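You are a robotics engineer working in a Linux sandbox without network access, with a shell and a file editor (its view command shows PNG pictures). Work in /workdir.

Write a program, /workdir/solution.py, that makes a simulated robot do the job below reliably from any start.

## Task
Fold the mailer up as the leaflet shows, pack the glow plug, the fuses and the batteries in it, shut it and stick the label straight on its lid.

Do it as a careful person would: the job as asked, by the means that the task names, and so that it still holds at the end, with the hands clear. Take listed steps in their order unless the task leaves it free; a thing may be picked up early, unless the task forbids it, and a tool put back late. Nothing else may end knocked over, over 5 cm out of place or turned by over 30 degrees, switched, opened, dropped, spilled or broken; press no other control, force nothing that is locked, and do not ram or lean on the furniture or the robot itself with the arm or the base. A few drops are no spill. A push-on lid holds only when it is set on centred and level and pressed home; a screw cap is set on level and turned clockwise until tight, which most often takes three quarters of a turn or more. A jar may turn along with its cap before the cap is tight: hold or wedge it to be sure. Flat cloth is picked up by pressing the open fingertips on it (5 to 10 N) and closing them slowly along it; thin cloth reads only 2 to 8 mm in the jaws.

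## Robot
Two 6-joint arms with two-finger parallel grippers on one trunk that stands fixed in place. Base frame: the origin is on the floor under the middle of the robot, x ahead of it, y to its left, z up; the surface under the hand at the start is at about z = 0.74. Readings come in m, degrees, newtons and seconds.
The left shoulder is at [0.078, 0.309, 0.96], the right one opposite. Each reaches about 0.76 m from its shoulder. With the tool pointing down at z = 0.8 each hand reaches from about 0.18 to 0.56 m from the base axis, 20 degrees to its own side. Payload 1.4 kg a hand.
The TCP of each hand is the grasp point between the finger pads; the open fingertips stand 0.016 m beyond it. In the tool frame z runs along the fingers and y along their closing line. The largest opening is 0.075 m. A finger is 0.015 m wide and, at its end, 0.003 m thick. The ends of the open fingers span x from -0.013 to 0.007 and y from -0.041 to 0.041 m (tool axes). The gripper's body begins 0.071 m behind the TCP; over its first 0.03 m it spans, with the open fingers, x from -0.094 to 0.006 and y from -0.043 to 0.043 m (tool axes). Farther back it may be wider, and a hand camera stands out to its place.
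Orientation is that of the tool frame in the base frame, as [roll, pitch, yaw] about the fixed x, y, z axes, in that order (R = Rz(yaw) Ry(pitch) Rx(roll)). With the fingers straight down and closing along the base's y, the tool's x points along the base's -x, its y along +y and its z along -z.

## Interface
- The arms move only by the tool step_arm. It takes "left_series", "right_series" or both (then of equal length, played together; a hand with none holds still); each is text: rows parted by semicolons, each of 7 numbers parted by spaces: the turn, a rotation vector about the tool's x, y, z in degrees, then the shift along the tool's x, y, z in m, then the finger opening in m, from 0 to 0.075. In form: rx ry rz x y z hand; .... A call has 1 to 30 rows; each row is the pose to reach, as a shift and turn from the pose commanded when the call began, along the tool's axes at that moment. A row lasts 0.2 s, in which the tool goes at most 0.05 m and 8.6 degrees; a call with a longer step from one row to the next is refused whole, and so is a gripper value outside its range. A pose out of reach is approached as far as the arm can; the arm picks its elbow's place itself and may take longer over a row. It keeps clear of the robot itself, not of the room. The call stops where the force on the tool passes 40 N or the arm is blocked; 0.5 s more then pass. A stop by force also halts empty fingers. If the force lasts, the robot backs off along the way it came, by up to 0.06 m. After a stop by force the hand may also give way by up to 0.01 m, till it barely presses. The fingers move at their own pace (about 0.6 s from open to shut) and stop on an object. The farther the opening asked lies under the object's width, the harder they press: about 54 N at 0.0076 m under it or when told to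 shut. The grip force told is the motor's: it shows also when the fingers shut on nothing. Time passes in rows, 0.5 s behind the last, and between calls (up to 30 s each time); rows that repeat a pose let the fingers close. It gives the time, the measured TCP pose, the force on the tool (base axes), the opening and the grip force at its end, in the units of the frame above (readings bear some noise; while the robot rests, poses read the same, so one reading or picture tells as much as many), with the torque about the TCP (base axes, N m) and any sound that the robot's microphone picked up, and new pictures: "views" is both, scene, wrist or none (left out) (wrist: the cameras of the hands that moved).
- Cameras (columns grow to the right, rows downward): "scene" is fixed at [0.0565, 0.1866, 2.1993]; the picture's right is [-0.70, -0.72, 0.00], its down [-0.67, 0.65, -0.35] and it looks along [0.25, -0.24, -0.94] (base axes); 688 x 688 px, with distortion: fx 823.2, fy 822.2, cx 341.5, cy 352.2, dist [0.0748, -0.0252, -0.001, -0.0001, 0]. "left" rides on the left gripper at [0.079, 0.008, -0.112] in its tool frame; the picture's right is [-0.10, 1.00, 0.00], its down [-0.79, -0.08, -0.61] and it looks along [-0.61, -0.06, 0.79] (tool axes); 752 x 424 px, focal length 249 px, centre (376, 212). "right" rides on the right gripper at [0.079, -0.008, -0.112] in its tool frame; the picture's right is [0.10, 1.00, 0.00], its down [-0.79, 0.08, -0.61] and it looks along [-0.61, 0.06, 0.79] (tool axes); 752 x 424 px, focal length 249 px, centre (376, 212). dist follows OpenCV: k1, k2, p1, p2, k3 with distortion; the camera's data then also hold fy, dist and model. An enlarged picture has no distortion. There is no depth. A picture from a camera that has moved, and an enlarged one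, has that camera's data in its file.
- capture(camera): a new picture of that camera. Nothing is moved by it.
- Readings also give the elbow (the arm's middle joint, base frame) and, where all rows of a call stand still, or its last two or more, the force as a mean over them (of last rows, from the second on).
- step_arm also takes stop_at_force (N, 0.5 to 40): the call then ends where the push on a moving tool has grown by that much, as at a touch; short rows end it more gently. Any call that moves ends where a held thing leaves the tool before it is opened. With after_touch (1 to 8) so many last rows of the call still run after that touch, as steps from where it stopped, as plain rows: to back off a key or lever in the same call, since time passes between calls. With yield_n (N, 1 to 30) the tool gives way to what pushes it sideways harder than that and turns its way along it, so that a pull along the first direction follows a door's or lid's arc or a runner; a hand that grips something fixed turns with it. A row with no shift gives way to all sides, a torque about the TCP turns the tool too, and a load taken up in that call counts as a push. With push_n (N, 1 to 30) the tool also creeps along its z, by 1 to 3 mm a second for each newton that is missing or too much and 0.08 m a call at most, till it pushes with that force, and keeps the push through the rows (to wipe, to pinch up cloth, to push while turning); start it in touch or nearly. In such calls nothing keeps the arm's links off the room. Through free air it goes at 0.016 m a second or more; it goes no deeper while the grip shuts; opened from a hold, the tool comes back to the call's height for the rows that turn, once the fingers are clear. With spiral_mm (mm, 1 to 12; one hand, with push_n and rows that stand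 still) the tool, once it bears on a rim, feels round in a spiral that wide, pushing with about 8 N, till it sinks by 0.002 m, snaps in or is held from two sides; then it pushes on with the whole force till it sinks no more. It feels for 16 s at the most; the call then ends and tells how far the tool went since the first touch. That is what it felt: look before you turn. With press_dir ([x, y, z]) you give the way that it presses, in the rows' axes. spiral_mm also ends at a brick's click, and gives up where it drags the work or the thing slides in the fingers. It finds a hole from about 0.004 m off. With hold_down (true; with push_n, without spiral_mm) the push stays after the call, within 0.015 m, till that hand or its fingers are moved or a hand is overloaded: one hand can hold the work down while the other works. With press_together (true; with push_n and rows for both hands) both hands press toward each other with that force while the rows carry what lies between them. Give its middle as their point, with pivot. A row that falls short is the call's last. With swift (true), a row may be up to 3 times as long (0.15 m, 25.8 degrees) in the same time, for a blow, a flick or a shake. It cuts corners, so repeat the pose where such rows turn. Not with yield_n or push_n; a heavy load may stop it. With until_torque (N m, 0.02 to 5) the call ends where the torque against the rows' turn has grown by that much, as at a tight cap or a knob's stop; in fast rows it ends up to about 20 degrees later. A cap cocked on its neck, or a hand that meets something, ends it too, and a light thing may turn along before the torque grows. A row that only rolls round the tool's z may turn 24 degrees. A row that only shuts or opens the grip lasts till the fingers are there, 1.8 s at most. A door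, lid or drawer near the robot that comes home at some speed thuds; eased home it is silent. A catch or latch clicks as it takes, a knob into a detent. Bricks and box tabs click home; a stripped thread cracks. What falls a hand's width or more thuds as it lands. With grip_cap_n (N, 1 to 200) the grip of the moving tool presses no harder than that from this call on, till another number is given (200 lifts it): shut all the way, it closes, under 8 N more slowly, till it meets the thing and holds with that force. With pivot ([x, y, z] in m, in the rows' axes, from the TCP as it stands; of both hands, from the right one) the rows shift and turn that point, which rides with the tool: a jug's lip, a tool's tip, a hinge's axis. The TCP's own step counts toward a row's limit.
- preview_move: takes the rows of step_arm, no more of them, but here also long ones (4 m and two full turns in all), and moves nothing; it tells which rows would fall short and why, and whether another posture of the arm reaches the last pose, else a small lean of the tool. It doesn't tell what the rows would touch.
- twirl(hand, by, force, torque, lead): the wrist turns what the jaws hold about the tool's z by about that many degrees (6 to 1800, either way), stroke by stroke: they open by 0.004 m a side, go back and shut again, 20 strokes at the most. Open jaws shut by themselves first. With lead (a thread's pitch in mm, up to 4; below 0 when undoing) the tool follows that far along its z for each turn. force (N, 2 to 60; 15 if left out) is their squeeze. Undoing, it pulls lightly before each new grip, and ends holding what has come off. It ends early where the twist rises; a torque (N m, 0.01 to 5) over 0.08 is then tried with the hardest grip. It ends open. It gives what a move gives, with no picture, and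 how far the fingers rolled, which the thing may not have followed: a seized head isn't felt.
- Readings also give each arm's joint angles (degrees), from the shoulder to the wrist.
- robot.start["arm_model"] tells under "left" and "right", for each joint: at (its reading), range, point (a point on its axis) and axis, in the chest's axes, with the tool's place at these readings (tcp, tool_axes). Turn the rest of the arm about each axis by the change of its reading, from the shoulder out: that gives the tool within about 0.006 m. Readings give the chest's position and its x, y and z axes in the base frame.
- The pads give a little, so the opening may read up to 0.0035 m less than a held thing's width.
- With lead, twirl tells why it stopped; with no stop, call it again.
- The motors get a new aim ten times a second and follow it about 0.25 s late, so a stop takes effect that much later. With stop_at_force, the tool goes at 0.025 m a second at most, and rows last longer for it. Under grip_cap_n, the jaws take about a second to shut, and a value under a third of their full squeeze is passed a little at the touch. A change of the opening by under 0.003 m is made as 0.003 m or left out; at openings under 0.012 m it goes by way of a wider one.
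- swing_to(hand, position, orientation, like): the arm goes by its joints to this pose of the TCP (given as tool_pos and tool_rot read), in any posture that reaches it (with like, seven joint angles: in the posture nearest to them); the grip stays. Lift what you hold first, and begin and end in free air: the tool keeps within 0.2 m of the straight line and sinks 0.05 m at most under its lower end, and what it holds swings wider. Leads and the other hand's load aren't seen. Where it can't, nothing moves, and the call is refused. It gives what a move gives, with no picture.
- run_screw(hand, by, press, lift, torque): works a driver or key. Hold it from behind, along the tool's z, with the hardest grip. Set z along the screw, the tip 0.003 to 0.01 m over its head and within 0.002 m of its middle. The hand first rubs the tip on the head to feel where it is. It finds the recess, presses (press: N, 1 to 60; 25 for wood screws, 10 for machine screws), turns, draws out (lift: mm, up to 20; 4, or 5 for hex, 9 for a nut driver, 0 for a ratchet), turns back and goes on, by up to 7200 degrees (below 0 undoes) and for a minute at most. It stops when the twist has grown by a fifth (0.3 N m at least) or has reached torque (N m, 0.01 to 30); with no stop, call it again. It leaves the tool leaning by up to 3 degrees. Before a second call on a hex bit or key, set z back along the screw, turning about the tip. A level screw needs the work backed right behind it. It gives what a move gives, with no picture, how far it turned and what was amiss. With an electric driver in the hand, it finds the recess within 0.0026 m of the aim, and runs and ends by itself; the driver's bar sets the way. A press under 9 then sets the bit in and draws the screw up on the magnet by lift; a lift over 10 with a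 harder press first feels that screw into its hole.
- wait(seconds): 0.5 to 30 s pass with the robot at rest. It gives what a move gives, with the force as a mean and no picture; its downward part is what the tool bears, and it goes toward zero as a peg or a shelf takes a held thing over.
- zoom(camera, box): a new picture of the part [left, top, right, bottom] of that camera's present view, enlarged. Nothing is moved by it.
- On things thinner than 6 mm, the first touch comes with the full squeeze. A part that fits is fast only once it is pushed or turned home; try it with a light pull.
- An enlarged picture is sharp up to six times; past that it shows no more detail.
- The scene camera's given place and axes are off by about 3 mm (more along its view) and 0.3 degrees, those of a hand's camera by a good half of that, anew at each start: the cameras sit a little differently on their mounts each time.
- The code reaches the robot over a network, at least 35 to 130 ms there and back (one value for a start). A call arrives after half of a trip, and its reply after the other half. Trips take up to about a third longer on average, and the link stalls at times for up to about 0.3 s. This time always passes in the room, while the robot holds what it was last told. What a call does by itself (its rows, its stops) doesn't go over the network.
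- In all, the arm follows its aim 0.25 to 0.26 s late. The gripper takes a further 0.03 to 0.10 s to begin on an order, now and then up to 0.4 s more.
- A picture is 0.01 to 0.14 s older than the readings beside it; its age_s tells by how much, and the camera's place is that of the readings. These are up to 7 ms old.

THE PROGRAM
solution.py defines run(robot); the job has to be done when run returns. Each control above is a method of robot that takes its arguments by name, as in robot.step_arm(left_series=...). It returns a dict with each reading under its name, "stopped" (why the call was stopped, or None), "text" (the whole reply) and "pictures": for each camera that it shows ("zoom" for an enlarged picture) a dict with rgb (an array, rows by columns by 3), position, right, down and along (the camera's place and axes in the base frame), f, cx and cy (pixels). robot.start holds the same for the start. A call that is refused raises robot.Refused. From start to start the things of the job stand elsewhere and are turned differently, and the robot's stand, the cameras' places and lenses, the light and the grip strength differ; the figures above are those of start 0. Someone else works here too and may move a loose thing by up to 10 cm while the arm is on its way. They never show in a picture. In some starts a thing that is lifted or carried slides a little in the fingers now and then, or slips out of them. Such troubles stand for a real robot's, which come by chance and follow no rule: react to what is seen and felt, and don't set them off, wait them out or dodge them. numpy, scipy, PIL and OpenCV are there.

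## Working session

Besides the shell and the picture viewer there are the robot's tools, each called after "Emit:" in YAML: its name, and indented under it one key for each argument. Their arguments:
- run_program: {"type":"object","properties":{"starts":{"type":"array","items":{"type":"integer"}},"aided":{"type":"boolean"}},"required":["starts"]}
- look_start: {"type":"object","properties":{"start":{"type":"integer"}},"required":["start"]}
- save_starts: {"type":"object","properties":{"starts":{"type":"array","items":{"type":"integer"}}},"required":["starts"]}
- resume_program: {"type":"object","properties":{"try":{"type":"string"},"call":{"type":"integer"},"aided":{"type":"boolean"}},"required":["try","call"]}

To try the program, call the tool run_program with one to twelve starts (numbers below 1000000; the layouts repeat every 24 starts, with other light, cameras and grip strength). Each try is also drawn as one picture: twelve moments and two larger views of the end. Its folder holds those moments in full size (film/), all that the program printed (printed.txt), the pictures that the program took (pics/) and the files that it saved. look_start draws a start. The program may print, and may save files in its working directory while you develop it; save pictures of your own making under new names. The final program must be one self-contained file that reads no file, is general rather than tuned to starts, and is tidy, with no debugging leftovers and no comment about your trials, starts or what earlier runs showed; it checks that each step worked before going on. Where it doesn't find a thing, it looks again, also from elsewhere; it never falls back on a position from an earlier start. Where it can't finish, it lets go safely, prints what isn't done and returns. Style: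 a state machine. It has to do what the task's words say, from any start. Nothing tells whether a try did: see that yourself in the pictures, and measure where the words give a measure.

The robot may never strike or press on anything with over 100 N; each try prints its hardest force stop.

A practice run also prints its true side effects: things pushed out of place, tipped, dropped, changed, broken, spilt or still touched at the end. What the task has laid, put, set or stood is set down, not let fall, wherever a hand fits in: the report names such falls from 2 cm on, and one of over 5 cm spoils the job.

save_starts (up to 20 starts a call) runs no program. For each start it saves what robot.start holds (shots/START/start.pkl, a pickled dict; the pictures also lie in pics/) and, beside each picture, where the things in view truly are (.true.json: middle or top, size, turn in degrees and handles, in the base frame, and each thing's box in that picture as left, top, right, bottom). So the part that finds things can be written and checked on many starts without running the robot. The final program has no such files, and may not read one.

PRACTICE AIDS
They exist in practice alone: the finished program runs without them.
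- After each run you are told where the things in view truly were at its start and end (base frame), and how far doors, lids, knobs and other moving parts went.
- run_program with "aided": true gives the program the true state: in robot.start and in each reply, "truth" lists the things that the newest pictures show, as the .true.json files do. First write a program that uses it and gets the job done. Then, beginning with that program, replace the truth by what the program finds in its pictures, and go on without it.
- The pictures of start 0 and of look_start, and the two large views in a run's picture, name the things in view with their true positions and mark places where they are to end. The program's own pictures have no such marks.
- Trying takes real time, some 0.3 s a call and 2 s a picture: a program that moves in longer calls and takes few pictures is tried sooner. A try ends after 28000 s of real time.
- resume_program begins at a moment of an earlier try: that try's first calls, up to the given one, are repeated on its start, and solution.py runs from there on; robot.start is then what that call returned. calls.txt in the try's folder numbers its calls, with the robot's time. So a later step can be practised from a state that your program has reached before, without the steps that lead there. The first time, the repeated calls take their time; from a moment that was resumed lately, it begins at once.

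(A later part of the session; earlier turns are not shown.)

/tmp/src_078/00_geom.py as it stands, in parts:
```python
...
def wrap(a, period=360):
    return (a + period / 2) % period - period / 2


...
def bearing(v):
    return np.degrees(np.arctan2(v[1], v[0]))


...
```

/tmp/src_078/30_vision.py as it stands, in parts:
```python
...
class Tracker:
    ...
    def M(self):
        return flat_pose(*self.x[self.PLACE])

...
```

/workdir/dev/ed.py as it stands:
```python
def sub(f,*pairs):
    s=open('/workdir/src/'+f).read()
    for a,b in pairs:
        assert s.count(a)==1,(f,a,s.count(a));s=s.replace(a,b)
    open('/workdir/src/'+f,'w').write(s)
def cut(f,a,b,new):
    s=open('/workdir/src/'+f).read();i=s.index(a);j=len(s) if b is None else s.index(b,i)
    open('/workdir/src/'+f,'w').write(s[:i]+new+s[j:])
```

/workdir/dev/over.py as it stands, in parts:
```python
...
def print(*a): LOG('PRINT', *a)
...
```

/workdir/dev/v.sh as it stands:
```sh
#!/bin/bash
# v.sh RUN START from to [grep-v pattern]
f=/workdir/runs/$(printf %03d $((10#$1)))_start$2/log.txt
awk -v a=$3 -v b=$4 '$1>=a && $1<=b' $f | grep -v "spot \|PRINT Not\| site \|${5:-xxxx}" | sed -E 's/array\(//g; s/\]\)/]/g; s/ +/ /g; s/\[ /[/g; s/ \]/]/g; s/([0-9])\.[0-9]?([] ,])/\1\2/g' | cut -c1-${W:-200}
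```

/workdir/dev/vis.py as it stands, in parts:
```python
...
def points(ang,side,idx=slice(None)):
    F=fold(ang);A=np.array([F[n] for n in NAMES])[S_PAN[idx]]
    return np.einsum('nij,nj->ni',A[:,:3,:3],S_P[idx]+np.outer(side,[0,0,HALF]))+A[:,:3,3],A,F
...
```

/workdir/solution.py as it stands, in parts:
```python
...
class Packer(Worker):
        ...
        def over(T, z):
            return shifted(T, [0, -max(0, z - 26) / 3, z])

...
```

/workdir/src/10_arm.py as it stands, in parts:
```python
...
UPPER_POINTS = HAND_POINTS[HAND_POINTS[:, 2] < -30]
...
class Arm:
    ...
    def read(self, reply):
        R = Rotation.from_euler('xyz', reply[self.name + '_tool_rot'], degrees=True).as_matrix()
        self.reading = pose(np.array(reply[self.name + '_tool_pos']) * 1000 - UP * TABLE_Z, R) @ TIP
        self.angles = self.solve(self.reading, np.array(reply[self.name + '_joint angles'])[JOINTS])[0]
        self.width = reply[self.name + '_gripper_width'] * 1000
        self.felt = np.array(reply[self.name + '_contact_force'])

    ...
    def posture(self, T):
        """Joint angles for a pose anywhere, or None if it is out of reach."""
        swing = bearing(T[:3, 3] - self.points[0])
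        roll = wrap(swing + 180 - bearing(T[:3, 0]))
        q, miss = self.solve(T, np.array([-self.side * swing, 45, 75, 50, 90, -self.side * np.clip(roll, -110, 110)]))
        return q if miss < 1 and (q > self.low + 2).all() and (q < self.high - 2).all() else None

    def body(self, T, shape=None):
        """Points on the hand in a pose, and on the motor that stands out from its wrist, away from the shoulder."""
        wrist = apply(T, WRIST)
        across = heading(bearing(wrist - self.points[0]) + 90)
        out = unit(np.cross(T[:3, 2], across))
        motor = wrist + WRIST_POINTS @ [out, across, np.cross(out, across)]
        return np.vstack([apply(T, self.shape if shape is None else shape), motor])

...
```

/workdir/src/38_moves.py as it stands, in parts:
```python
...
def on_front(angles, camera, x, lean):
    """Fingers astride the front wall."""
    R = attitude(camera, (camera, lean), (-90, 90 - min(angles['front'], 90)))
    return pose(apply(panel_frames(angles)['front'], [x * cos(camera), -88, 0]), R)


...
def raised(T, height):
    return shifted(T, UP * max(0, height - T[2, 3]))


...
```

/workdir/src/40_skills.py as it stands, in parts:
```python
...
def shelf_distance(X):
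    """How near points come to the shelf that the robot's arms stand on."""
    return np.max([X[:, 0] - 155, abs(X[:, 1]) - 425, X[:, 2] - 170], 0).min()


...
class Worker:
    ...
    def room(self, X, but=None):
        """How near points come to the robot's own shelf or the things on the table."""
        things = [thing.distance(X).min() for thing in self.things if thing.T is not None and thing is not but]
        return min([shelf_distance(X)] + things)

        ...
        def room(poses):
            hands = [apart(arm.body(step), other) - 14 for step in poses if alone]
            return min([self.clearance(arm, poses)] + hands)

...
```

```bash
cd /workdir && W=150 dev/v.sh 81 83 560 600; ls runs/080_start85/pics | sed -n '1,400p' | tail -130 | head -40 | tr '\n' ' '; grep spot runs/080_start85/log.txt | awk '$1>990 && $1<1140' | cut -c1-100; sed -n 110,240p src/45_goods.py
```

```text
563 see38 lr ok 448/69 d1,2,1 fr=16(19)
568 hold l [-35 11 2] aim [-35 13 3] F [1 5 22] | fr=19 ba=73 @428,123,-4 t0
570 touch front [-1 3 3] F [-3 -2 2]
572 stroke 62/60 off 1 push 5 out 0 r [-35 -80 36] aim [-35 -81 35] F [-1 -6 -3] | fr=54 ba=73 @428,123,-4 t0
572 !hands 8 row 3/4
573 r1 r [-35 -79 36] aim [-35 -74 38] F [-1 -8 -0] | fr=56 ba=73 @428,123,-4 t0
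574 r2 r [-36 -71 38] aim [-35 -67 40] F [-2 -8 1] | fr=67 ba=73 @428,123,-4 t0
575 r3 r [-36 -63 41] aim [-35 -60 41] F [-2 -8 1] | fr=80 ba=73 @428,123,-4 t0
576 r4 r [-36 -56 42] aim [-35 -52 41] F [-3 -7 2] | fr=90 ba=73 @428,123,-4 t0
576 stroke 95/100 off 2 push 4 out -0 r [-36 -56 42] aim [-35 -52 41] F [-3 -7 2] | fr=90 ba=73 @428,123,-4 t0
576 !hands 8 row 0/3
576 r1 r [-39 -53 32] aim [-35 -46 39] F [-3 -8 2] | fr=96 ba=73 @428,123,-4 t0
577 r2 r [-37 -49 28] aim [-35 -41 37] F [-3 -9 3] | fr=104 ba=73 @428,123,-4 t0
578 r3 r [-37 -51 20] aim [-35 -35 34] F [-4 -11 5] | fr=104 ba=73 @428,123,-4 t0
578 stroke 111/125 off 20 push 5 out -0 r [-37 -51 20] aim [-35 -35 34] F [-4 -11 5] | fr=104 ba=73 @428,123,-4 t0
578 !hands 3 row 0/2
579 stroke 120/142 off 33 push 7 out 1 r [-38 -54 7] aim [-35 -26 26] F [-5 -16 9] | fr=70 ba=72 @428,123,-4 t0
582 dwell r [-38 -54 7] aim [-35 -26 26] F [-5 -16 10] | fr=67 ba=72 @428,123,-4 t0
582 !hands 22 row 0/7
589 see39 lr ok 480/73 d1,0,-0 fr=54(54) fl=15(20)
589 -- raise_walls > done | fr=54(54) @411,140,-1 @428,123,-4 t0 c438
311_right.json 311_right.png 316_left.json 316_left.png 317_right.json 317_right.png 318_zoom.json 318_zoom.png 323_left.json 323_left.png 324_right.json 324_right.png 340_left.json 340_left.png 341_right.json 341_right.png 346_left.json 346_left.png 347_right.json 347_right.png 348_zoom.json 348_zoom.png 354_left.json 354_left.png 355_right.json 355_right.png 368_left.json 368_left.png 369_right.json 369_right.png 373_left.json 373_left.png 374_right.json 374_right.png 375_zoom.json 375_zoom.png 380_left.json 380_left.png 381_right.json 381_right.png 995.6   spot batteries left (array([468.4, 494. ,   9.9]), 52)
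1116.2   spot glow plug scene None
1116.2   spot fuses scene (array([522. , 455.1,   8.4]), 51)
1116.2   spot batteries scene (array([457.2, 493.7,   8. ]), 53)
1116.2   spot glow plug left None
1121.5   spot glow plug scene None
1121.5   spot glow plug left None
1124.8   spot glow plug scene None
1124.8   spot glow plug left None
1128.3   spot glow plug scene None
1128.3   spot glow plug left None
1133.8   spot glow plug scene None
1133.8   spot glow plug left None
1139.5   spot glow plug scene None
1139.5   spot glow plug left None
                poses = [shifted(T @ G, UP * z) for z in (0, 40, 90)]
                if all(arm.posture(step) is not None for step in poses):
                    found.append((min(self.clearance(arm, poses, fingers, carton), 14), -len(found), G))
        return max(found)[2] if found and max(found)[0] > 6 else None

    def pick(self, carton, G):
        arm, width = self.left, carton.size[1]
        if not self.close_in(arm, carton, shifted(carton.T @ G, UP * 70), width + 24):
            return
        T = carton.T @ G
        for z in (22, 0):
            self.rig.play(Path(arm).to(shifted(T, UP * z), rows=3))
            self.rig.settle(arm, shifted(T, UP * z), 2)
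        self.rig.play(Path(arm).grip(0).dwell(6), grip_cap_n=GENTLE)
        LOG('gripped', carton.name, arm.width, apply(inv(carton.T), arm.true_pose()[:3, 3]))
        if abs(arm.width - width + 1) > 5:
            raise Trouble('the %s was missed' % carton.name)
        arm.shape = np.vstack([HAND_POINTS, apply(inv(G), carton.corners)])
        self.load, carton.T = (carton, T), None

    def unload(self, T):
        """Lowers the carton in the hand the last of the way to a pose, and opens the fingers."""
        arm, (carton, _) = self.left, self.load
        self.rig.play(Path(arm).to(T, step=8).by(NO_FORCE, force=-UP * 1.5).dwell(), loaded=True)
        REP('set', arm)
        self.rig.play(Path(arm).to(arm.true_pose()).grip(carton.size[1] + 7).dwell(2))
        self.load, arm.shape = None, HAND_POINTS

    def set_in(self):
        """Sets the carton in the hand down at its place in the mailer."""
        arm, (carton, _) = self.left, self.load
        upper = np.vstack([finger_points(carton.size[1] + 6)[400:], UPPER_POINTS])

        def over(T, z):
            return shifted(T, [0, -max(0, z - 26) / 3, z])

        berths = [shifted(T, UP * (CARD + 1 - (arm.shape @ T[2, :3]).min())) for T in carton.berths()]
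        T = max(berths, key=lambda T: min(7, self.clearance(arm, [self.at(over(T, z)) for z in range(0, 81, 10)], upper)))
        self.approach(90, (arm, over(T, 80)), loaded=True)
        for z in (62, 26):
            self.rig.play(Path(arm).to(self.at(over(T, z)), step=12), loaded=True)
            self.rig.settle(arm, self.at(over(T, z)), 2.5, 2)
        self.unload(self.at(T))
        self.rig.play(Path(arm).to(self.at(over(T, 26)), step=13).to(self.at(over(T, 85))))

    def inspect(self):
        """Looks into the mailer, notes which cartons are in it, and tells the pose of the front one if it shows well."""
        self.approach(0, (self.left, OVERVIEW))
        picture = self.rig.picture('left')
        C = inv(self.mailer.M) @ self.mailer.camera(picture)
        for carton in self.cartons:
            carton.packed = carton.shows_inside(picture, C)
        T = self.cartons[0].sight(picture, pose(-UP * CARD) @ C)
        LOG('inside', [carton.packed for carton in self.cartons], None if T is None else (T[:3, 3], bearing(T[:3, 0])))
        return T

    def nudge(self, T):
        """Pushes the carton that has this pose in the mailer towards the front wall."""
        arm, x, y = self.left, np.clip(T[0, 3], -15, 15), min(T[1, 3] + 21, 22)
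        behind = standing(attitude(180, (180, 12), (-90, np.interp(y, [0, 18], [20, 28]))), x, y, CARD + 4)
        pushed = standing(attitude(180, (180, 12), (-90, 13)), x, -15, CARD + 4)
        self.rig.play(Path(arm).to(self.at(shifted(behind, [0, -14, 70]))).to(self.at(shifted(behind, UP * 28)), step=14))
        self.rig.settle(arm, self.at(shifted(behind, UP * 28)), 2)
        self.rig.play(Path(arm).to(self.at(behind), step=8).dwell().to(self.at(pushed), step=6))
        self.rig.settle(arm, self.at(pushed), 3, 2)
        REP('pushed', arm)
        self.rig.play(Path(arm).by(self.way([0, 7, 0])).by(UP * 25).to(self.at(OVERVIEW)))

    def peel(self, style):
        """Takes the label by its free end and peels it off the feeder. Tells whether it is in the fingers."""
        arm, label, poses = self.right, self.label, peeling(style)
        if not self.close_in(arm, label, label.T @ poses[0], 44, 150):
            return False
        self.rig.play(Path(arm).to(label.T @ poses[1], rows=3))
        self.spot(label, self.rig.picture(arm.name))
        G = label.T @ poses[2]
        astride = shifted(G, -5 * G[:3, 1] * np.sign(G[2, 1]))
        self.rig.play(Path(arm).to(astride, step=12))
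        self.rig.settle(arm, astride, 2)
        self.rig.play(Path(arm).to(G).grip(0).dwell(3), grip_cap_n=200)
        path = Path(arm)
        for T in poses[3:]:
            path.to(label.T @ T, step=8)
        self.rig.play(path)
        LOG('peeled', arm.width)
        picture = self.rig.picture(arm.name)
        return label.sight(picture, self.mailer.camera(picture)) is None

    def lay(self, style):
        """Lays the label in the fingers on the lid, and lets it go while the other hand holds it down."""
        arm, holder, poses = self.right, self.left, laying(style)
        self.rig.play(self.up(arm, 160))
        self.approach(0, (arm, shifted(poses[0], UP * 45)), (holder, shifted(on_label(-100, 45), UP * 60)))
        self.rig.play(Path(arm).to(self.at(shifted(poses[0], UP * 8)), rows=3))
        self.rig.settle(arm, self.at(shifted(poses[0], UP * 8)))
        for T in poses:
            self.rig.play(Path(arm).to(self.at(T), step=6))
        REP('laid', arm)
        self.rig.play(Path(holder).to(self.at(shifted(on_label(8, 34), UP * 25))))
        self.hold(holder, on_label(8, 34), 6)
        across = arm.true_pose()[:3, 1]
        path = Path(arm).grip(16).by(8 * across * np.sign(across[2]), rows=2).dwell(2)
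        self.rig.play(path.by(self.way([0, -30, 0]), step=6).by(self.way([30, -20, 40])))

    def smooth(self):
        """Strokes the label down from end to end, while the other hand holds the mailer."""
        arm, holder = self.left, self.right
        self.rig.play(self.up(arm, 85))
        self.approach(85, (arm, on_label(10, 38)), (holder, BESIDE_LABEL))
        self.hold(holder, BESIDE_LABEL, 16)
        self.hold(arm, on_label(10, 40), 7)
        self.rig.play(Path(arm).to(self.at(on_label(10, -38)), self.way([0, -6, -6]), step=10))
        REP('wiped', arm)
        self.withdraw(120, arm, holder)

    def label_on_lid(self):
        """The label's pose in the mailer's frame as the cameras show it on the lid, or None."""
        for camera in HANDS + ('scene',):
            picture = self.rig.picture(camera)
            T = Label(LID, on_feeder=False).sight(picture, inv(self.mailer.M) @ self.mailer.camera(picture))
            LOG('  on lid', camera, None if T is None else (T[:3, 3], bearing(T[:3, 0])))
            if T is not None and np.linalg.norm(T[:2, 3]) < 90:
                return T
        return None
```

```bash
cd /workdir && cat src/35_things.py
```

```text
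# ---------------------------------------------------------------- the cartons and the label

class Thing:
    """A block of known size and colour that lies level. T is the pose of its middle, or None while it is not found."""

    def __init__(self, name, size, height, tint=None):
        self.name, self.size, self.height, self.tint = name, np.array(size, float), height, tint
        self.corners = np.array([(x, y, z) for x in (-1, 1) for y in (-1, 1) for z in (-1, 1)]) * self.size / 2
        self.T = None

    def mask(self, picture):
        """The pixels that have its colour, and the white print among them."""
        table = (picture.light > 4.2) & (picture.warmth < picture.card_warmth)
        tint = picture.log[..., ::2] - picture.log[..., 1:2]
        tint = tint - np.median(tint[table], 0)
        share = tint @ unit(self.tint)
        share = share * (share > 0.9 * np.linalg.norm(tint, axis=2)) / np.linalg.norm(self.tint)
        core = cv2.morphologyEx((share > 0.45).astype(np.uint8), cv2.MORPH_OPEN, np.ones((2, 2), np.uint8))
        near = cv2.dilate(core, cv2.getStructuringElement(cv2.MORPH_ELLIPSE, (23, 23))) > 0
        bright = picture.light > np.median(picture.light[table]) + 0.28
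        return (core > 0) | near & (bright | (share > 0.3) & (picture.light > np.median(picture.light[table]) - 0.1))

    def plausible(self, picture, C, T):
        return True

    def distance(self, X, T=None):
        """How far points lie from it, or would if it had this pose."""
        return np.linalg.norm(np.maximum(abs(apply(inv(self.T if T is None else T), X)) - self.size / 2, 0), axis=-1)

    def outline(self, picture, C, T):
        U = picture.pixels(apply(T, self.corners), C)
        return U[cv2.convexHull(U.astype(np.float32), returnPoints=False).ravel()]

    def blobs(self, picture, C):
        """For each patch of about the right size: its place, its rim and the pixels to a millimetre there."""
        mask = cv2.morphologyEx(self.mask(picture).astype(np.uint8), cv2.MORPH_CLOSE, np.ones((7, 7), np.uint8))
        for rim in cv2.findContours(mask, cv2.RETR_EXTERNAL, cv2.CHAIN_APPROX_NONE)[0]:
            ray = C[:3, :3] @ np.r_[(rim[:, 0].mean(0) - picture.centre) / picture.focal, 1]
            depth = (self.height - C[2, 3]) / min(ray[2], -1e-3)
            if len(rim) > 20 and 0 < depth < 2500:
                T = pose(C[:3, 3] + depth * ray)
                if 0.3 < cv2.contourArea(rim) / cv2.contourArea(self.outline(picture, C, T).astype(np.float32)) < 2.5:
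                    yield T[:3, 3], rim[:, 0].astype(float), picture.focal[0] / depth

    def sight(self, picture, C):
        """Its pose in a picture taken from the camera pose C, or None."""
        found = []
        for place, rim, scale in self.blobs(picture, C):
            tolerance = 1 + scale

            def placed(x):
                return pose(place + x[:3], turn(UP * x[3]))

            def misses(x):
                return (outside(self.outline(picture, C, placed(x)), rim) + 0.5) / tolerance

            for yaw in range(0, 360, 60):
                x = np.array([0, 0, 0, yaw], float)
                for width in (8, 8, 4, 4, 2, 2, 1, 1, 1):
                    J, r = slope(misses, x), misses(x)
                    weighted = J.T / (1 + (r / width) ** 2) ** 2
                    x -= np.linalg.solve(weighted @ J + np.diag([0.01, 0.01, 0.3, 0.01]), weighted @ r + [0, 0, 0.3 * x[2], 0])
                T = placed(x)
                outline = self.outline(picture, C, T)
                marks = np.vstack([np.linspace(a, b, 2 + int(np.linalg.norm(b - a)))
                                   for a, b in zip(outline, np.roll(outline, -1, 0))])
                share = (cKDTree(rim).query(marks)[0] < tolerance + 0.5).mean()
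                if share > 0.7 and abs(x[2]) < 0.06 * abs(C[2, 3] - self.height) + 5 and self.plausible(picture, C, T):
                    found.append((share, T))
        self.share = max([f[0] for f in found], default=0)
        return max(found, key=lambda entry: entry[0])[1] if found else None


class Label(Thing):
    """The label. On its feeder, its y points from its free end into the feeder."""

    def __init__(self, height=75, on_feeder=True):
        super().__init__('label', (62, 84, 0.2), height)
        self.on_feeder = on_feeder

    def distance(self, X, T=None):
        """How far points lie from the feeder, with the label on it."""
        return np.linalg.norm(np.maximum(abs(apply(inv(self.T), X) - [0, 30, -37]) - [61, 72, 38], 0), axis=-1)

    def mask(self, picture):
        return picture.light > np.percentile(picture.light, 99.8) - 0.3

    def plausible(self, picture, C, T):
        """The dark feeder lies round its far end, and the lighter table beyond its free end."""
        if not self.on_feeder:
            return True
        spots = np.array([(x, y, 0) for x in (-42, -20, 0, 20, 42) for y in (10, 30, 55, 80) if y > 50 or abs(x) > 40])
        far, near = (picture.sample(picture.light, picture.pixels(apply(T, spots * way), C)) for way in (1, -1))
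        dark, warmth = np.percentile(far, 75), picture.sample(picture.warmth, picture.pixels(apply(T, spots), C))
        return np.median(warmth) < picture.card_warmth and dark < np.percentile(picture.light, 99.8) - 0.9 and dark < np.percentile(near, 75) - 0.2


class Carton(Thing):
    """One of the goods. It is set down at x in the mailer: along the front wall, or behind that and across."""

    def __init__(self, name, size, tint, x, in_front):
        super().__init__(name, size, size[2] / 2, tint)
        self.x, self.in_front, self.packed = x, in_front, False
        self.leans = (12, 25, 0) if in_front else (40, 30, 22)

    def rim(self):
        """Points round it, where it lies."""
        corners = apply(self.T, self.corners[[0, 2, 6, 4, 0]] * [1, 1, 0])
        return np.vstack([np.linspace(a, b, 8) for a, b in zip(corners, corners[1:])])

    def shows_inside(self, picture, C):
        """Tells whether a camera above the mailer, with this pose in the mailer's frame, sees it between the walls."""
        solid = cv2.morphologyEx(self.mask(picture).astype(np.uint8), cv2.MORPH_OPEN, np.ones((3, 3), np.uint8))
        rays = np.c_[(np.argwhere(solid)[:, ::-1] - picture.centre) / picture.focal, np.ones(solid.sum())] @ C[:3, :3].T
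        depth = (2 * self.height - C[2, 3]) / np.minimum(rays[:, 2], -1e-3)
        inside = outside(OUTLINE['base'], C[:3, 3] + depth[:, None] * rays) < -4
        return ((depth[inside] / picture.focal[0]) ** 2).sum() > 0.16 * self.size[0] * self.size[1]

    def berths(self):
        """The hand's poses in which it can be set down, leaning away from the lid."""
        if self.in_front:
            return [pose([self.x, y, 0], attitude(180, (180, 12), (-90, roll))) for y, roll in ((-5, 13), (1, 18), (7, 23))]
        return [pose([self.x, y, 0], attitude(-90, (-90, lean))) for y, lean in ((16, 41), (12, 40), (8, 38))]


def goods():
    return [Carton('glow plug', (100, 22, 19), (-0.72, -0.47), 0, True),
            Carton('fuses', (60, 40, 16), (1.08, -0.04), -28, False),
            Carton('batteries', (50, 36, 16), (-0.5, 0.58), 29, False)]
```

```bash
cd /workdir && cat dev/sheet.py; ls runs/080_start85/pics | grep png | awk -F_ '$1>=776 && $1<=806' | tr '\n' ' '; python3 dev/sheet.py 80_start85 'pics/7[789]*.png' 3 660 2>&1 | tail -3
```

```text
import sys,glob,os
from PIL import Image,ImageDraw
# usage: sheet.py run pattern cols width [indices...]
run=sys.argv[1]
if run=='last': run=sorted(glob.glob('/workdir/runs/*'),key=lambda p:int(os.path.basename(p).split('_')[0]))[-1]
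else: run=glob.glob('/workdir/runs/%s_*'%run.zfill(3))[0]
f=sorted(glob.glob(run+'/'+sys.argv[2]));f=[x for x in f if x.endswith(('png','jpg')) and not os.path.basename(x).startswith('000')]
if len(sys.argv)>5: f=eval('f[%s]'%sys.argv[5]) if ':' in sys.argv[5] else [f[int(i)] for i in sys.argv[5:]]
cols=int(sys.argv[3]);w=int(sys.argv[4]);ims=[Image.open(x).convert('RGB') for x in f]
ims=[i.resize((w,int(i.size[1]*w/i.size[0])),Image.LANCZOS) for i in ims]
rows=[ims[i:i+cols] for i in range(0,len(ims),cols)];H=[max(i.size[1] for i in r) for r in rows]
o=Image.new('RGB',(cols*w,sum(H)));k=0
for j,r in enumerate(rows):
    for i,im in enumerate(r):
        ImageDraw.Draw(im).text((3,3),os.path.basename(f[k])[:-4],fill='yellow');k+=1;o.paste(im,(i*w,sum(H[:j])))
o.save('/workdir/dev/a.png');print(run,len(f))
776_right.png 777_zoom.png 783_left.png 784_right.png 794_left.png 795_right.png     else: run=glob.glob('/workdir/runs/%s_*'%run.zfill(3))[0]
              ~~~~~~~~~~~~~~~~~~~~~~~~~~~~~~~~~~~~~~~~~~~~^^^
IndexError: list index out of range
```

```bash
cd /workdir && sed -i "s|else: run=glob.glob('/workdir/runs/%s_\*'%run.zfill(3))\[0\]|else: run=glob.glob('/workdir/runs/%s_*%s'%(run.split('@')[0].zfill(3),''.join('start'+x for x in run.split('@')[1:])))[0]|" dev/sheet.py; ls runs/080_start85/pics | grep png | awk -F_ '$1>=770' | head -30| tr '\n' ' '; cat src/30_vision.py | sed -n 1,60p
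```

```text
1000_left.png 1004_scene.png 1005_left.png 1006_zoom.png 1014_left.png 1015_right.png 1016_scene.png 1017_left.png 1021_scene.png 1022_left.png 1025_scene.png 1026_left.png 1029_scene.png 1030_left.png 1034_scene.png 1035_left.png 1039_scene.png 1040_left.png 1041_zoom.png 1049_left.png 1050_right.png 1051_scene.png 1052_left.png 1056_scene.png 1057_left.png 1060_scene.png 1061_left.png 1064_scene.png 1065_left.png 1069_scene.png 
# ---------------------------------------------------------------- pictures

class Picture:
    """One picture with its camera's data, and the colour measures that tell card from the rest."""

    def __init__(self, data, camera):
        self.camera = camera
        self.rgb = np.asarray(data['rgb'])
        self.size = np.array(self.rgb.shape[1::-1])
        self.focal = np.array([data['f'], data.get('fy', data['f'])])
        self.centre = np.array([data['cx'], data['cy']]) - 0.5
        self.distortion = data.get('dist')
        self.pose = pose(np.array(data['position']) * 1000 - UP * TABLE_Z,
                         rigid([data['right'], data['down'], data['along']]))
        self.log = np.log(cv2.GaussianBlur(self.rgb.astype(np.float32), (0, 0), 0.8) + 10)
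        self.light = self.log.mean(2)
        self.warmth = self.log[..., 0] - self.log[..., 2]
        counts, edges = np.histogram(self.warmth[self.light > 4.2], np.arange(-0.4, 0.4, 0.02))
        self.card_warmth = edges[counts.argmax()] + 0.25
        self.dark = 3.8 if camera == 'scene' else np.median(self.light[300:380, 320:430]) + 0.35

    def pixels(self, X, C):
        """Where points appear to a camera whose pose, in the points' frame, is C."""
        Y = (X - C[:3, 3]) @ C[:3, :3]
        x = Y[..., :2] / np.maximum(Y[..., 2:], 1)
        if self.distortion is not None:
            k1, k2, p1, p2, k3 = self.distortion
            r, a, b = np.minimum((x * x).sum(-1, keepdims=True), 1), x[..., :1], x[..., 1:]
            x = x * (1 + k1 * r + k2 * r ** 2 + k3 * r ** 3) + np.concatenate(
                [2 * p1 * a * b + p2 * (r + 2 * a * a), p1 * (r + 2 * b * b) + 2 * p2 * a * b], -1)
        return x * self.focal + self.centre

    def is_card(self):
        green = (self.log[..., 0] - self.log[..., 1]) / np.maximum(self.warmth, 0.01)
        return (self.warmth > self.card_warmth) & (self.warmth < self.card_warmth + 0.75) & (green < 0.6) & (self.light > 3.8)

    def shows(self, U, border=3):
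        return ((U > border) & (U < self.size - 1 - border)).all(-1)

    @staticmethod
    def sample(layer, U):
        return map_coordinates(layer, [U[..., 1], U[..., 0]], order=1, mode='nearest')


def edge_places(angles, chosen, faces):
    """Edge samples in the mailer's frame, on the given faces of the card, and their panels' axes."""
    frames = panel_frames(angles)
    F = np.array([frames[name] for name in PANELS])[EDGE_PANEL[chosen]]
    local = EDGE_POINT[chosen] + np.outer(faces, UP * HALF)
    return np.einsum('nij,nj->ni', F[:, :3, :3], local) + F[:, :3, 3], F[:, :3, :3]


def edges_in_view(picture, C, angles):
    """The edge samples a camera sees: number, face, pixel, outward normal, and whether no card lies behind."""
    eye, frames = C[:3, 3], panel_frames(angles)
    X, R = edge_places(angles, slice(None), np.zeros(len(EDGE_PANEL)))
    distance = np.linalg.norm(eye - X, axis=1)
    facing = ((eye - X) * R[:, :, 2]).sum(1) / distance
    faces = np.sign(facing)
```

```bash
cd /workdir && python3 dev/sheet.py 80@85 'pics/10[0-3]*_[sl]*.png' 4 500 "1:9"
```

```text
/workdir/runs/080_start85 8
```

View /workdir/dev/a.png

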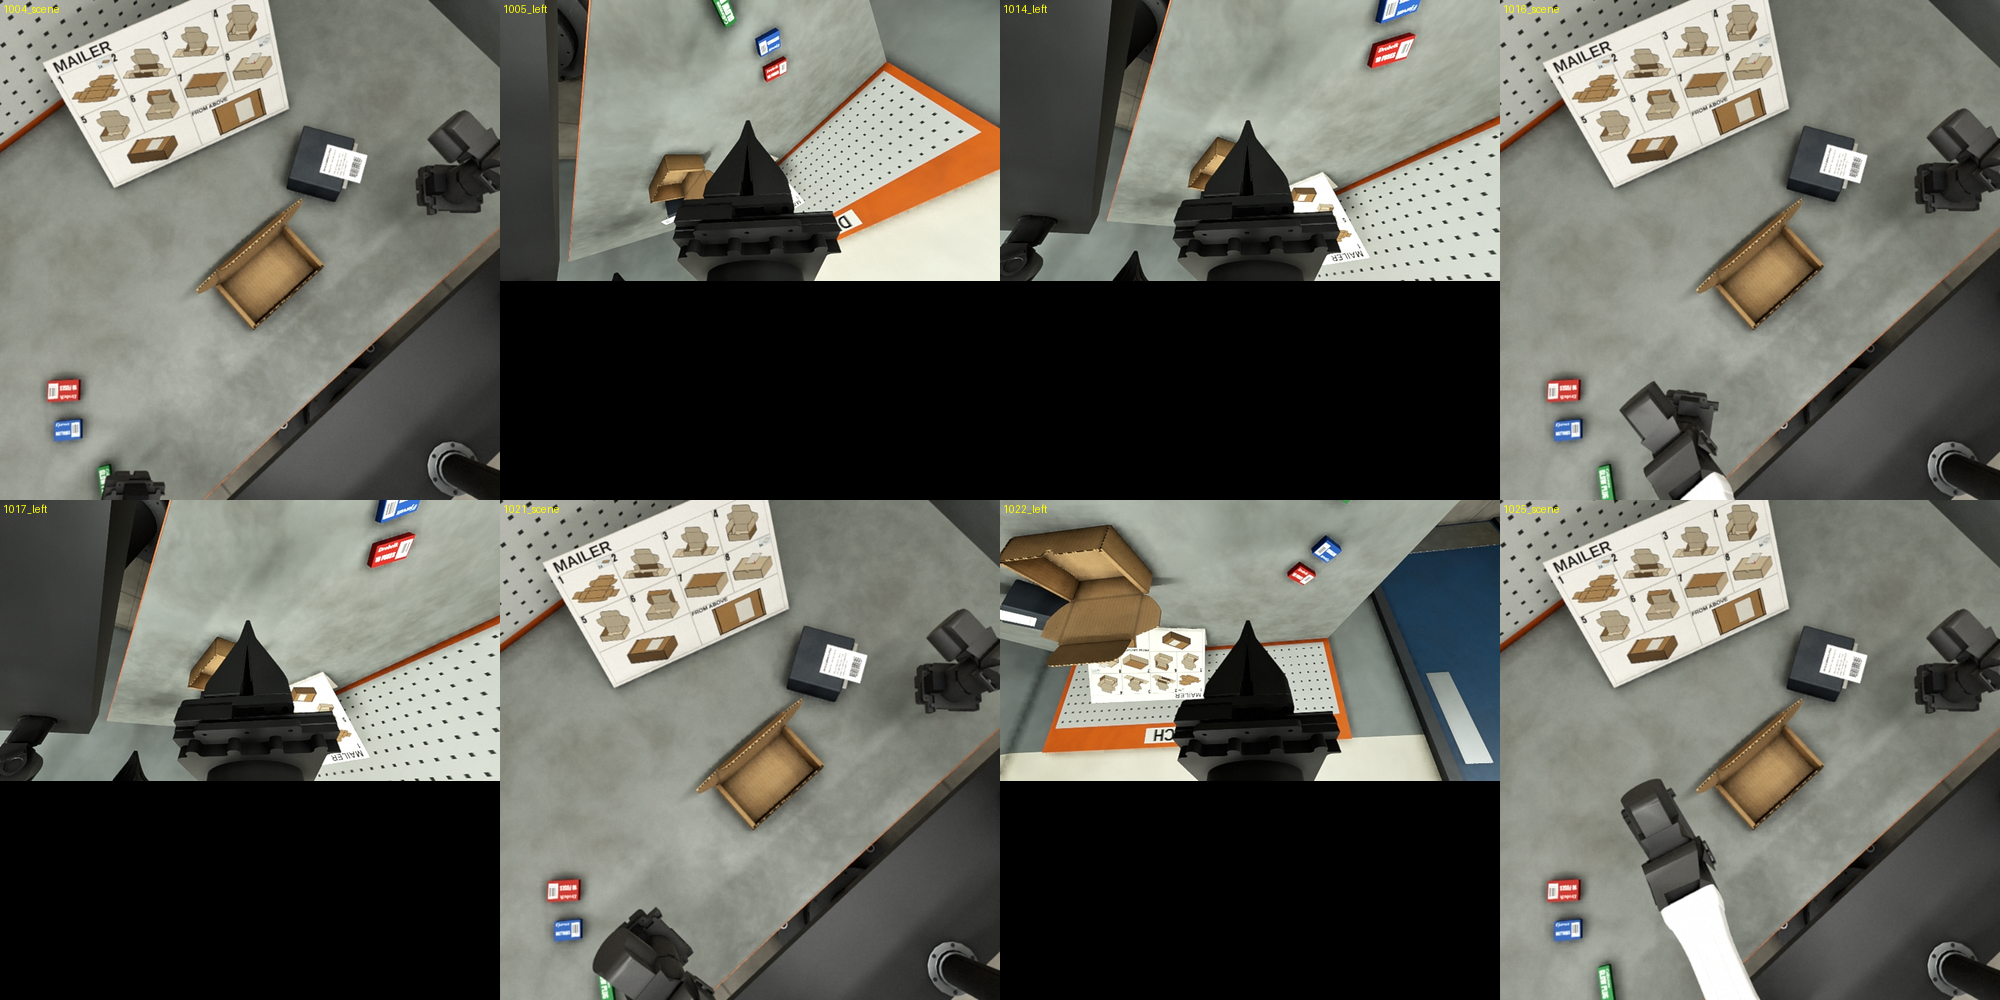

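```bash
cd /workdir && W=190 dev/v.sh 80 81 686 780 "TROUBLE\|STOPPED" | head -30; echo; W=190 dev/v.sh 80 82 690 830 "TROUBLE\|STOPPED" | head -34
```

```text
686 see45 lr ok 894/72 d0,-1,-0 fl=24() Rou=24() Rto=13(14) Rin=0(0)
686 -- roll_sides | fl=24 Rou=24 Rto=13(14) Rin=0(0) @419,163,-90 @422,166,-89 t0 c480
696 see46 lr ok 635/58 d1,0,-0 fl=21() Rou=21()
700 clamped l [-79 -4 49] aim [-77 0 49] F [-0 0 15] w 10 | fr=92 ba=72 Rto=14 LF=89 LB=83 Lto=10 @422,166,-89 t0
701 see47 lr ok 571/86 d1,0,1 fr=93(92) ba=73(72) Rou=17() Rin=4(0)
707 see48 lr ok 611/93 d-0,0,0 fr=81(82) Rin=4(0)
712 clamped l [-78 2 52] aim [-76 2 54] F [-0 0 14] w 26 | fr=90 ba=88 LF=90 LB=85 Lto=10 @423,165,-89 t0
713 see49 lr ok 497/93 d0,0,-0 fr=91(90) Rin=4(0)
713 !card -0 row 8 r:right inner 10
720 -- roll_sides > recover | fr=91(90) ba=87(88) fl=20 RB=82 Rin=4(0) @421,163,-90 @423,165,-89 t0 c499
735 RESYNC right 1 [-3 0 2]
737 see50 lr ok 632/56 d-2,-1,-0 fr=81() ba=78() Rou=13(20) Rin=6(0) Lou=-3() Lto=13(10) Lin=-1(-2)
737 -- recover | fr=81 ba=78 Rou=13(20) Lou=-3 Lin=-1(-2) @419,162,-90 @423,165,-89 t0 c512
751 RESYNC left 0 [19 -2 60]
754 see51 lr ok 831/66 d2,1,0 ba=72(72) li=-3(-1) Rou=18(20) Rto=14(14) Rin=3(0) Lou=-1(0)
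762 hold l [-35 -10 4] aim [-35 -2 6] F [-4 -6 19] | fr=82 ba=72 RF=87 RB=80 Rto=14 LF=90 LB=83 Lto=10 @423,165,-89 t0
764 touch right outer [-3 -4 3] F [4 -4 2]
766 stroke 70/70 off 5 push 1 out 0 r [93 -5 97] aim [94 -0 98] F [3 -3 0] | fr=82 ba=70 RF=88 RB=87 Rou=84 Rto=22 Rin=4 LF=90 LB=83 @423,165,-89 t0
770 dwell r [92 -5 97] aim [94 -0 98] F [3 -3 0] | fr=82 ba=70 RF=88 RB=87 Rou=84 Rto=22 Rin=4 LF=90 LB=83 @423,165,-89 t0
776 see52 lr ok 888/67 d0,-0,-0 Rou=44(45)
776 -- roll_sides | ba=70(70) Rou=44(45) @421,162,-90 @424,165,-89 t0 c532

695 see50 lr ok 849/130 d0,-0,-0 Rou=38() Rto=11(15) Rin=-2(2)
695 -- roll_sides | fl=22 Rou=38 @421,74,-90 @429,77,-88 t0 c509
704 see51 lr ok 613/94 d1,-0,-0 fl=16() Rto=16(15) Rin=3(2)
709 -- roll_sides > recover | fr=66(80) ba=56(73) fl=16 Rto=16(15) Rin=3(2) Lto=9(2) @422,73,-90 @424,77,-86 t0 c516
712 !card -1 row 1 l:left inner 9
723 RESYNC left 1 [-1 0 2]
725 see52 lr ok 407/61 d1,1,3 fr=71() Lto=10(7)
745 -- recover | fr=71 @422,74,-87 @428,77,-86 t0 c542
752 see53 lr ok 630/87 d1,-1,-0 fr=79() ba=73(72) li=-2(-1) fl=20() Rin=1(2) Lto=10(7)
761 clamped l [-76 -3 53] aim [-76 0 54] F [-2 1 14] w 27 | fr=92 ba=80 Rto=15 LF=99 LB=83 Lto=7 @428,77,-86 t0
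762 see54 lr ok 477/94 d-0,-0,0 fr=91(92) ba=82(80) Lou=18(0) Lto=16(7) Lin=4(-1)
769 see55 lr ok 636/108 d0,0,-0 fr=79(80) Lou=18(0) Lto=16(7)
769 !card -1 row 5 l:left inner 14
775 clamped l [-76 1 50] aim [-75 2 54] F [-1 0 14] w 26 | fr=91 ba=86 Rto=15 LF=97 LB=84 Lto=7 @429,77,-87 t0
776 see56 lr ok 461/104 d0,0,-0 fr=90(91) ba=86(86) li=-1() Lou=18(0) Lto=16(7) Lin=4(-1)
782 touch right outer [-5 -6 -3] F [2 -2 1]
782 !card -1 row 6 r:right inner 11
786 !card -1 row 3 r:right inner 8
789 curled r [88 -10 37] aim [87 -0 46] F [0 -1 3] w 34 | RF=90 RB=90 Rou=90 Rto=89 Rin=66 LF=100 LB=86 Lto=7 @429,77,-87 t0
789 !card -1 row 0 r:right inner 4
790 rolled r [82 -9 20] aim [84 0 16] F [3 -4 7] w 30 | RF=90 RB=90 Rou=90 Rto=98 Rin=60 LF=99 LB=86 Lto=7 @429,76,-87 t0
794 squeezed r [87 -11 20] aim [82 -9 20] F [7 -2 2] w 8 | RF=90 RB=90 Rou=90 Rto=71 Rin=109 LF=102 LB=88 Lto=7 @428,77,-87 t0
797 regripped 8 r [88 -21 15] aim [87 -11 20] F [-1 2 -0] w 9 | RF=90 RB=90 Rou=90 Rto=75 Rin=105 LF=102 LB=88 Lto=7 @428,77,-87 t0
799 slid r [85 -24 13] aim [87 -11 18] F [2 -2 25] w 9 | RF=90 RB=90 Rou=90 Rto=76 Rin=105 LF=102 LB=88 Lto=7 @428,77,-87 t0
799 !card -1 row 1 r:right inner 2
804 squeezed r [85 -19 13] aim [82 -9 20] F [4 -2 0] w 8 | RF=90 RB=90 Rou=90 Rto=76 Rin=104 LF=108 LB=93 Lto=7 @429,80,-86 t0
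807 regripped 6 r [84 -22 13] aim [85 -19 13] F [-0 3 -1] w 9 | RF=90 RB=90 Rou=90 Rto=78 Rin=102 LF=108 LB=94 Lto=7 @429,81,-86 t0
809 slid r [81 -25 11] aim [85 -19 11] F [1 1 26] w 9 | RF=90 RB=90 Rou=90 Rto=78 Rin=102 LF=108 LB=94 Lto=7 @429,81,-86 t0
809 !card -1 row 1 r:right front ear 2
814 squeezed r [83 -21 12] aim [82 -9 20] F [4 -2 -1] w 8 | RF=90 RB=90 Rou=90 Rto=78 Rin=103 LF=111 LB=95 Lto=7 @428,82,-86 t0
817 regripped 10 r [81 -23 10] aim [83 -21 12] F [-0 1 4] w 9 | fr=91 RF=90 RB=90 Rou=90 Rto=79 Rin=101 LF=112 LB=95 @428,82,-86 t0
819 TEXT heard: click, click
819 slid r [79 -25 8] aim [83 -21 10] F [1 1 24] w 9 | RF=90 RB=90 Rou=90 Rto=80 Rin=101 LF=112 LB=95 Lto=7 @428,82,-86 t0
819 !card -1 row 0 r:front 4
```

```bash
cd /workdir && W=170 dev/v.sh 80 81 601 686 "see\|tracks\|landed\|haul\|pinched" | head -24; echo; W=170 dev/v.sh 80 82 489 710 "see\|tracks\|landed\|haul\|pinched\|stroke 59\|stroke .*/60\|stroke .*/100\|hold\|touch" | head -44
```

```text
615 hold r [31 -10 8] aim [35 -2 6] F [4 -1 20] | fr=68 ba=55 RF=87 RB=80 Rto=11 LF=91 @429,80,-89 t0
618 touch left outer [2 -6 -0] F [-7 -2 5]
620 stroke 19/17 off 13 push 2 out 0 l [-144 -8 69] aim [-156 -6 75] F [0 -0 -1] w 44 | fr=68 ba=55 RF=87 RB=80 LF=91 LB=83 Lto=10 @429,80,-89 t0
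633 -- roll_sides | fl=20 Lto=10(10) Lin=-4(-2) @424,78,-90 @429,81,-89 t0 c446
633 move [424 78] -89 -> [420 160] -90.0
660 -- move_mailer | @416,163,-90 @421,166,-89 t0 c464
671 hold l [-36 -10 4] aim [-35 -2 6] F [-4 -4 20] | fr=66 ba=56 RF=86 Rto=11 LF=91 LB=83 Lto=10 @422,166,-89 t0
674 touch right outer [-0 -2 2] F [4 -6 1]
676 stroke 75/70 off 11 push 1 out 0 r [94 -1 121] aim [105 -0 109] F [3 -4 -0] | fr=66 ba=56 RF=86 RB=80 Rto=14 LF=91 LB=83 Lto=10 @422,166,-89 t0
680 dwell r [95 -3 119] aim [105 -0 109] F [4 -5 -0] | fr=66 ba=56 RF=86 RB=80 Rto=14 LF=91 LB=83 Lto=10 @422,166,-89 t0

489 -- move_mailer | ba=66(64) li=-2(-0) fl=15 @423,82,-90 @424,83,-89 t0 c371
508 stroke 119/125 off 4 push 0 out -1 r [80 44 33] aim [76 42 33] F [4 -4 1] | fr=79 ba=63 RB=118 @424,83,-89 t0
509 stroke 151/150 off 3 push 1 out -0 r [67 51 32] aim [67 49 30] F [4 -3 1] | fr=79 ba=56 RB=146 @424,83,-89 t0
513 dwell r [68 51 32] aim [67 49 30] F [4 -3 1] | fr=79 ba=56 RB=146 @424,83,-89 t0
519 -- fold_ears | ba=57(56) fl=19 RB=81(83) @420,78,-90 @425,83,-89 t0 c391
537 stroke 132/125 off 4 push 2 out 1 r [76 -30 38] aim [80 -30 34] F [1 0 3] | fr=87 ba=56 RF=138 RB=83 @425,83,-89 t0
539 stroke 161/150 off 2 push 1 out 0 r [64 -39 34] aim [69 -35 33] F [2 0 2] | fr=73 ba=56 RF=152 RB=83 @425,83,-89 t0
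542 dwell r [64 -39 34] aim [69 -35 33] F [0 1 3] | fr=73 ba=56 RF=152 RB=83 @425,83,-89 t0
548 -- fold_ears | fr=74(71) RF=84(86) @419,79,-90 @425,82,-89 t0 c411
567 stroke 118/125 off 4 push 0 out -1 l [-81 48 32] aim [-76 48 35] F [-1 -2 -2] | fr=71 ba=64 RF=86 RB=83 LB=114 @425,83,-89 t0
568 stroke 152/150 off 3 push 1 out -1 l [-67 57 31] aim [-66 55 30] F [-1 -2 2] | fr=71 ba=56 RF=86 RB=83 LB=144 @425,83,-89 t0
572 dwell l [-67 58 31] aim [-66 55 30] F [-1 -3 1] | fr=71 ba=54 RF=86 RB=83 LB=143 @425,83,-89 t0
579 -- fold_ears | LB=81(81) @418,79,-90 @426,83,-89 t0 c430
596 stroke 113/125 off 3 push 2 out 0 l [-84 -36 37] aim [-78 -34 36] F [-4 2 2] | fr=85 ba=56 RF=86 RB=83 LF=133 LB=81 @426,83,-89 t0
598 stroke 170/150 off 1 push 3 out 1 l [-61 -49 32] aim [-68 -39 35] F [-0 4 -0] | fr=67 ba=56 RF=86 RB=83 LF=167 LB=81 @426,83,-89 t0
601 dwell l [-60 -49 32] aim [-68 -39 35] F [-0 3 -1] | fr=67 ba=56 RF=86 RB=83 LF=167 LB=81 @426,83,-89 t0
608 -- fold_ears | LF=96(96) @418,78,-90 @426,83,-89 t0 c450
625 stroke 19/17 off 13 push 2 out 0 r [148 -2 69] aim [161 -3 75] F [0 -1 -1] w 44 | fr=67 ba=56 RF=86 RB=83 Rto=10 LF=96 LB=81 @428,78,-88 t0
639 -- roll_sides | fr=64 RF=88(86) Rto=10(10) Rin=-4(-1) @420,74,-90 @428,77,-88 t0 c471
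655 stroke 19/17 off 13 push 2 out 0 l [-145 -7 68] aim [-156 -6 74] F [0 0 -1] w 44 | fr=67 ba=56 RF=86 RB=83 LF=96 LB=81 Lto=7 @428,77,-88 t0
668 -- roll_sides | Lto=9(7) Lin=-5(-2) @420,74,-89 @428,78,-88 t0 c492
685 stroke 71/70 off 2 push 1 out 0 r [102 -1 108] aim [104 -0 110] F [3 -3 0] | fr=67 ba=56 RF=86 RB=83 Rou=69 Rto=28 Rin=8 LF=96 LB=81 @429,78,-88 t0
689 dwell r [102 -1 108] aim [104 -0 110] F [2 -5 0] | fr=67 ba=56 RF=86 RB=83 Rou=69 Rto=27 Rin=8 LF=96 LB=81 @429,77,-88 t0
695 -- roll_sides | fl=22 Rou=38 @421,74,-90 @429,77,-88 t0 c509
709 STOPPED stopped in row 14 (left hand): the force on the tool passed its limit at 40 N (the readings are from after the stop); the commanded pose is now the measured o
709 TROUBLE roll_sides stopped in row 14 (left hand): the force on the tool passed its limit at 40 N (the readings are from after the stop); the commanded pose is now the
709 -- roll_sides > recover | fr=66(80) ba=56(73) fl=16 Rto=16(15) Rin=3(2) Lto=9(2) @422,73,-90 @424,77,-86 t0 c516
```

```bash
cd /workdir && cat dev/ed.py; cat > dev/ld.py <<'EOF'
# load(run,start,name) -> G, worker
import glob,io,pickle,numpy as np,os
def load(run,start,name):
    G={};src=''.join(open(f).read() for f in sorted(glob.glob('/workdir/src/*.py')))+open('/workdir/dev/over.py').read()
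    exec(compile(src,'all','exec'),G);G['DEV'].robot=None;G['DEV'].log=open('/dev/stdout','w')
    f=glob.glob('/workdir/runs/%03d_start%d/state_*_%s.pkl'%(run,start,name))[0]
    w=G['Un'](open(f,'rb')).load()[1];G['DEV'].worker=w
    return G,w
EOF
cat > /tmp/a.py <<'EOF'
import sys;sys.path.insert(0,'/workdir/dev');from ld import *
G,w=load(80,83,'take_stock481');globals().update(G)
for cam in (0,180):
  for arm in (w.left,w.right):
    T=w.mailer.M@on_front(w.angles,cam,18,15);home=arm.points[0]-T[:3,3];X=arm.body(T,UPPER_POINTS)
    print(cam,arm.name,round(wrap(bearing(T[:3,0])-bearing(home))),round(X[:,2].min()),round(shelf_distance(X)),round(w.room(arm.body(T))),[arm.posture(s) is not None for s in (T,raised(T,90))])
EOF
python3 /tmp/a.py
```

```text
  0.0 PRINT 0 left 138 45 28 28 [False, False]
  0.0 PRINT 0 right 47 45 28 28 [True, True]
  0.0 PRINT 180 left -65 46 28 28 [True, True]
  0.0 PRINT 180 right -155 46 28 28 [False, False]
```

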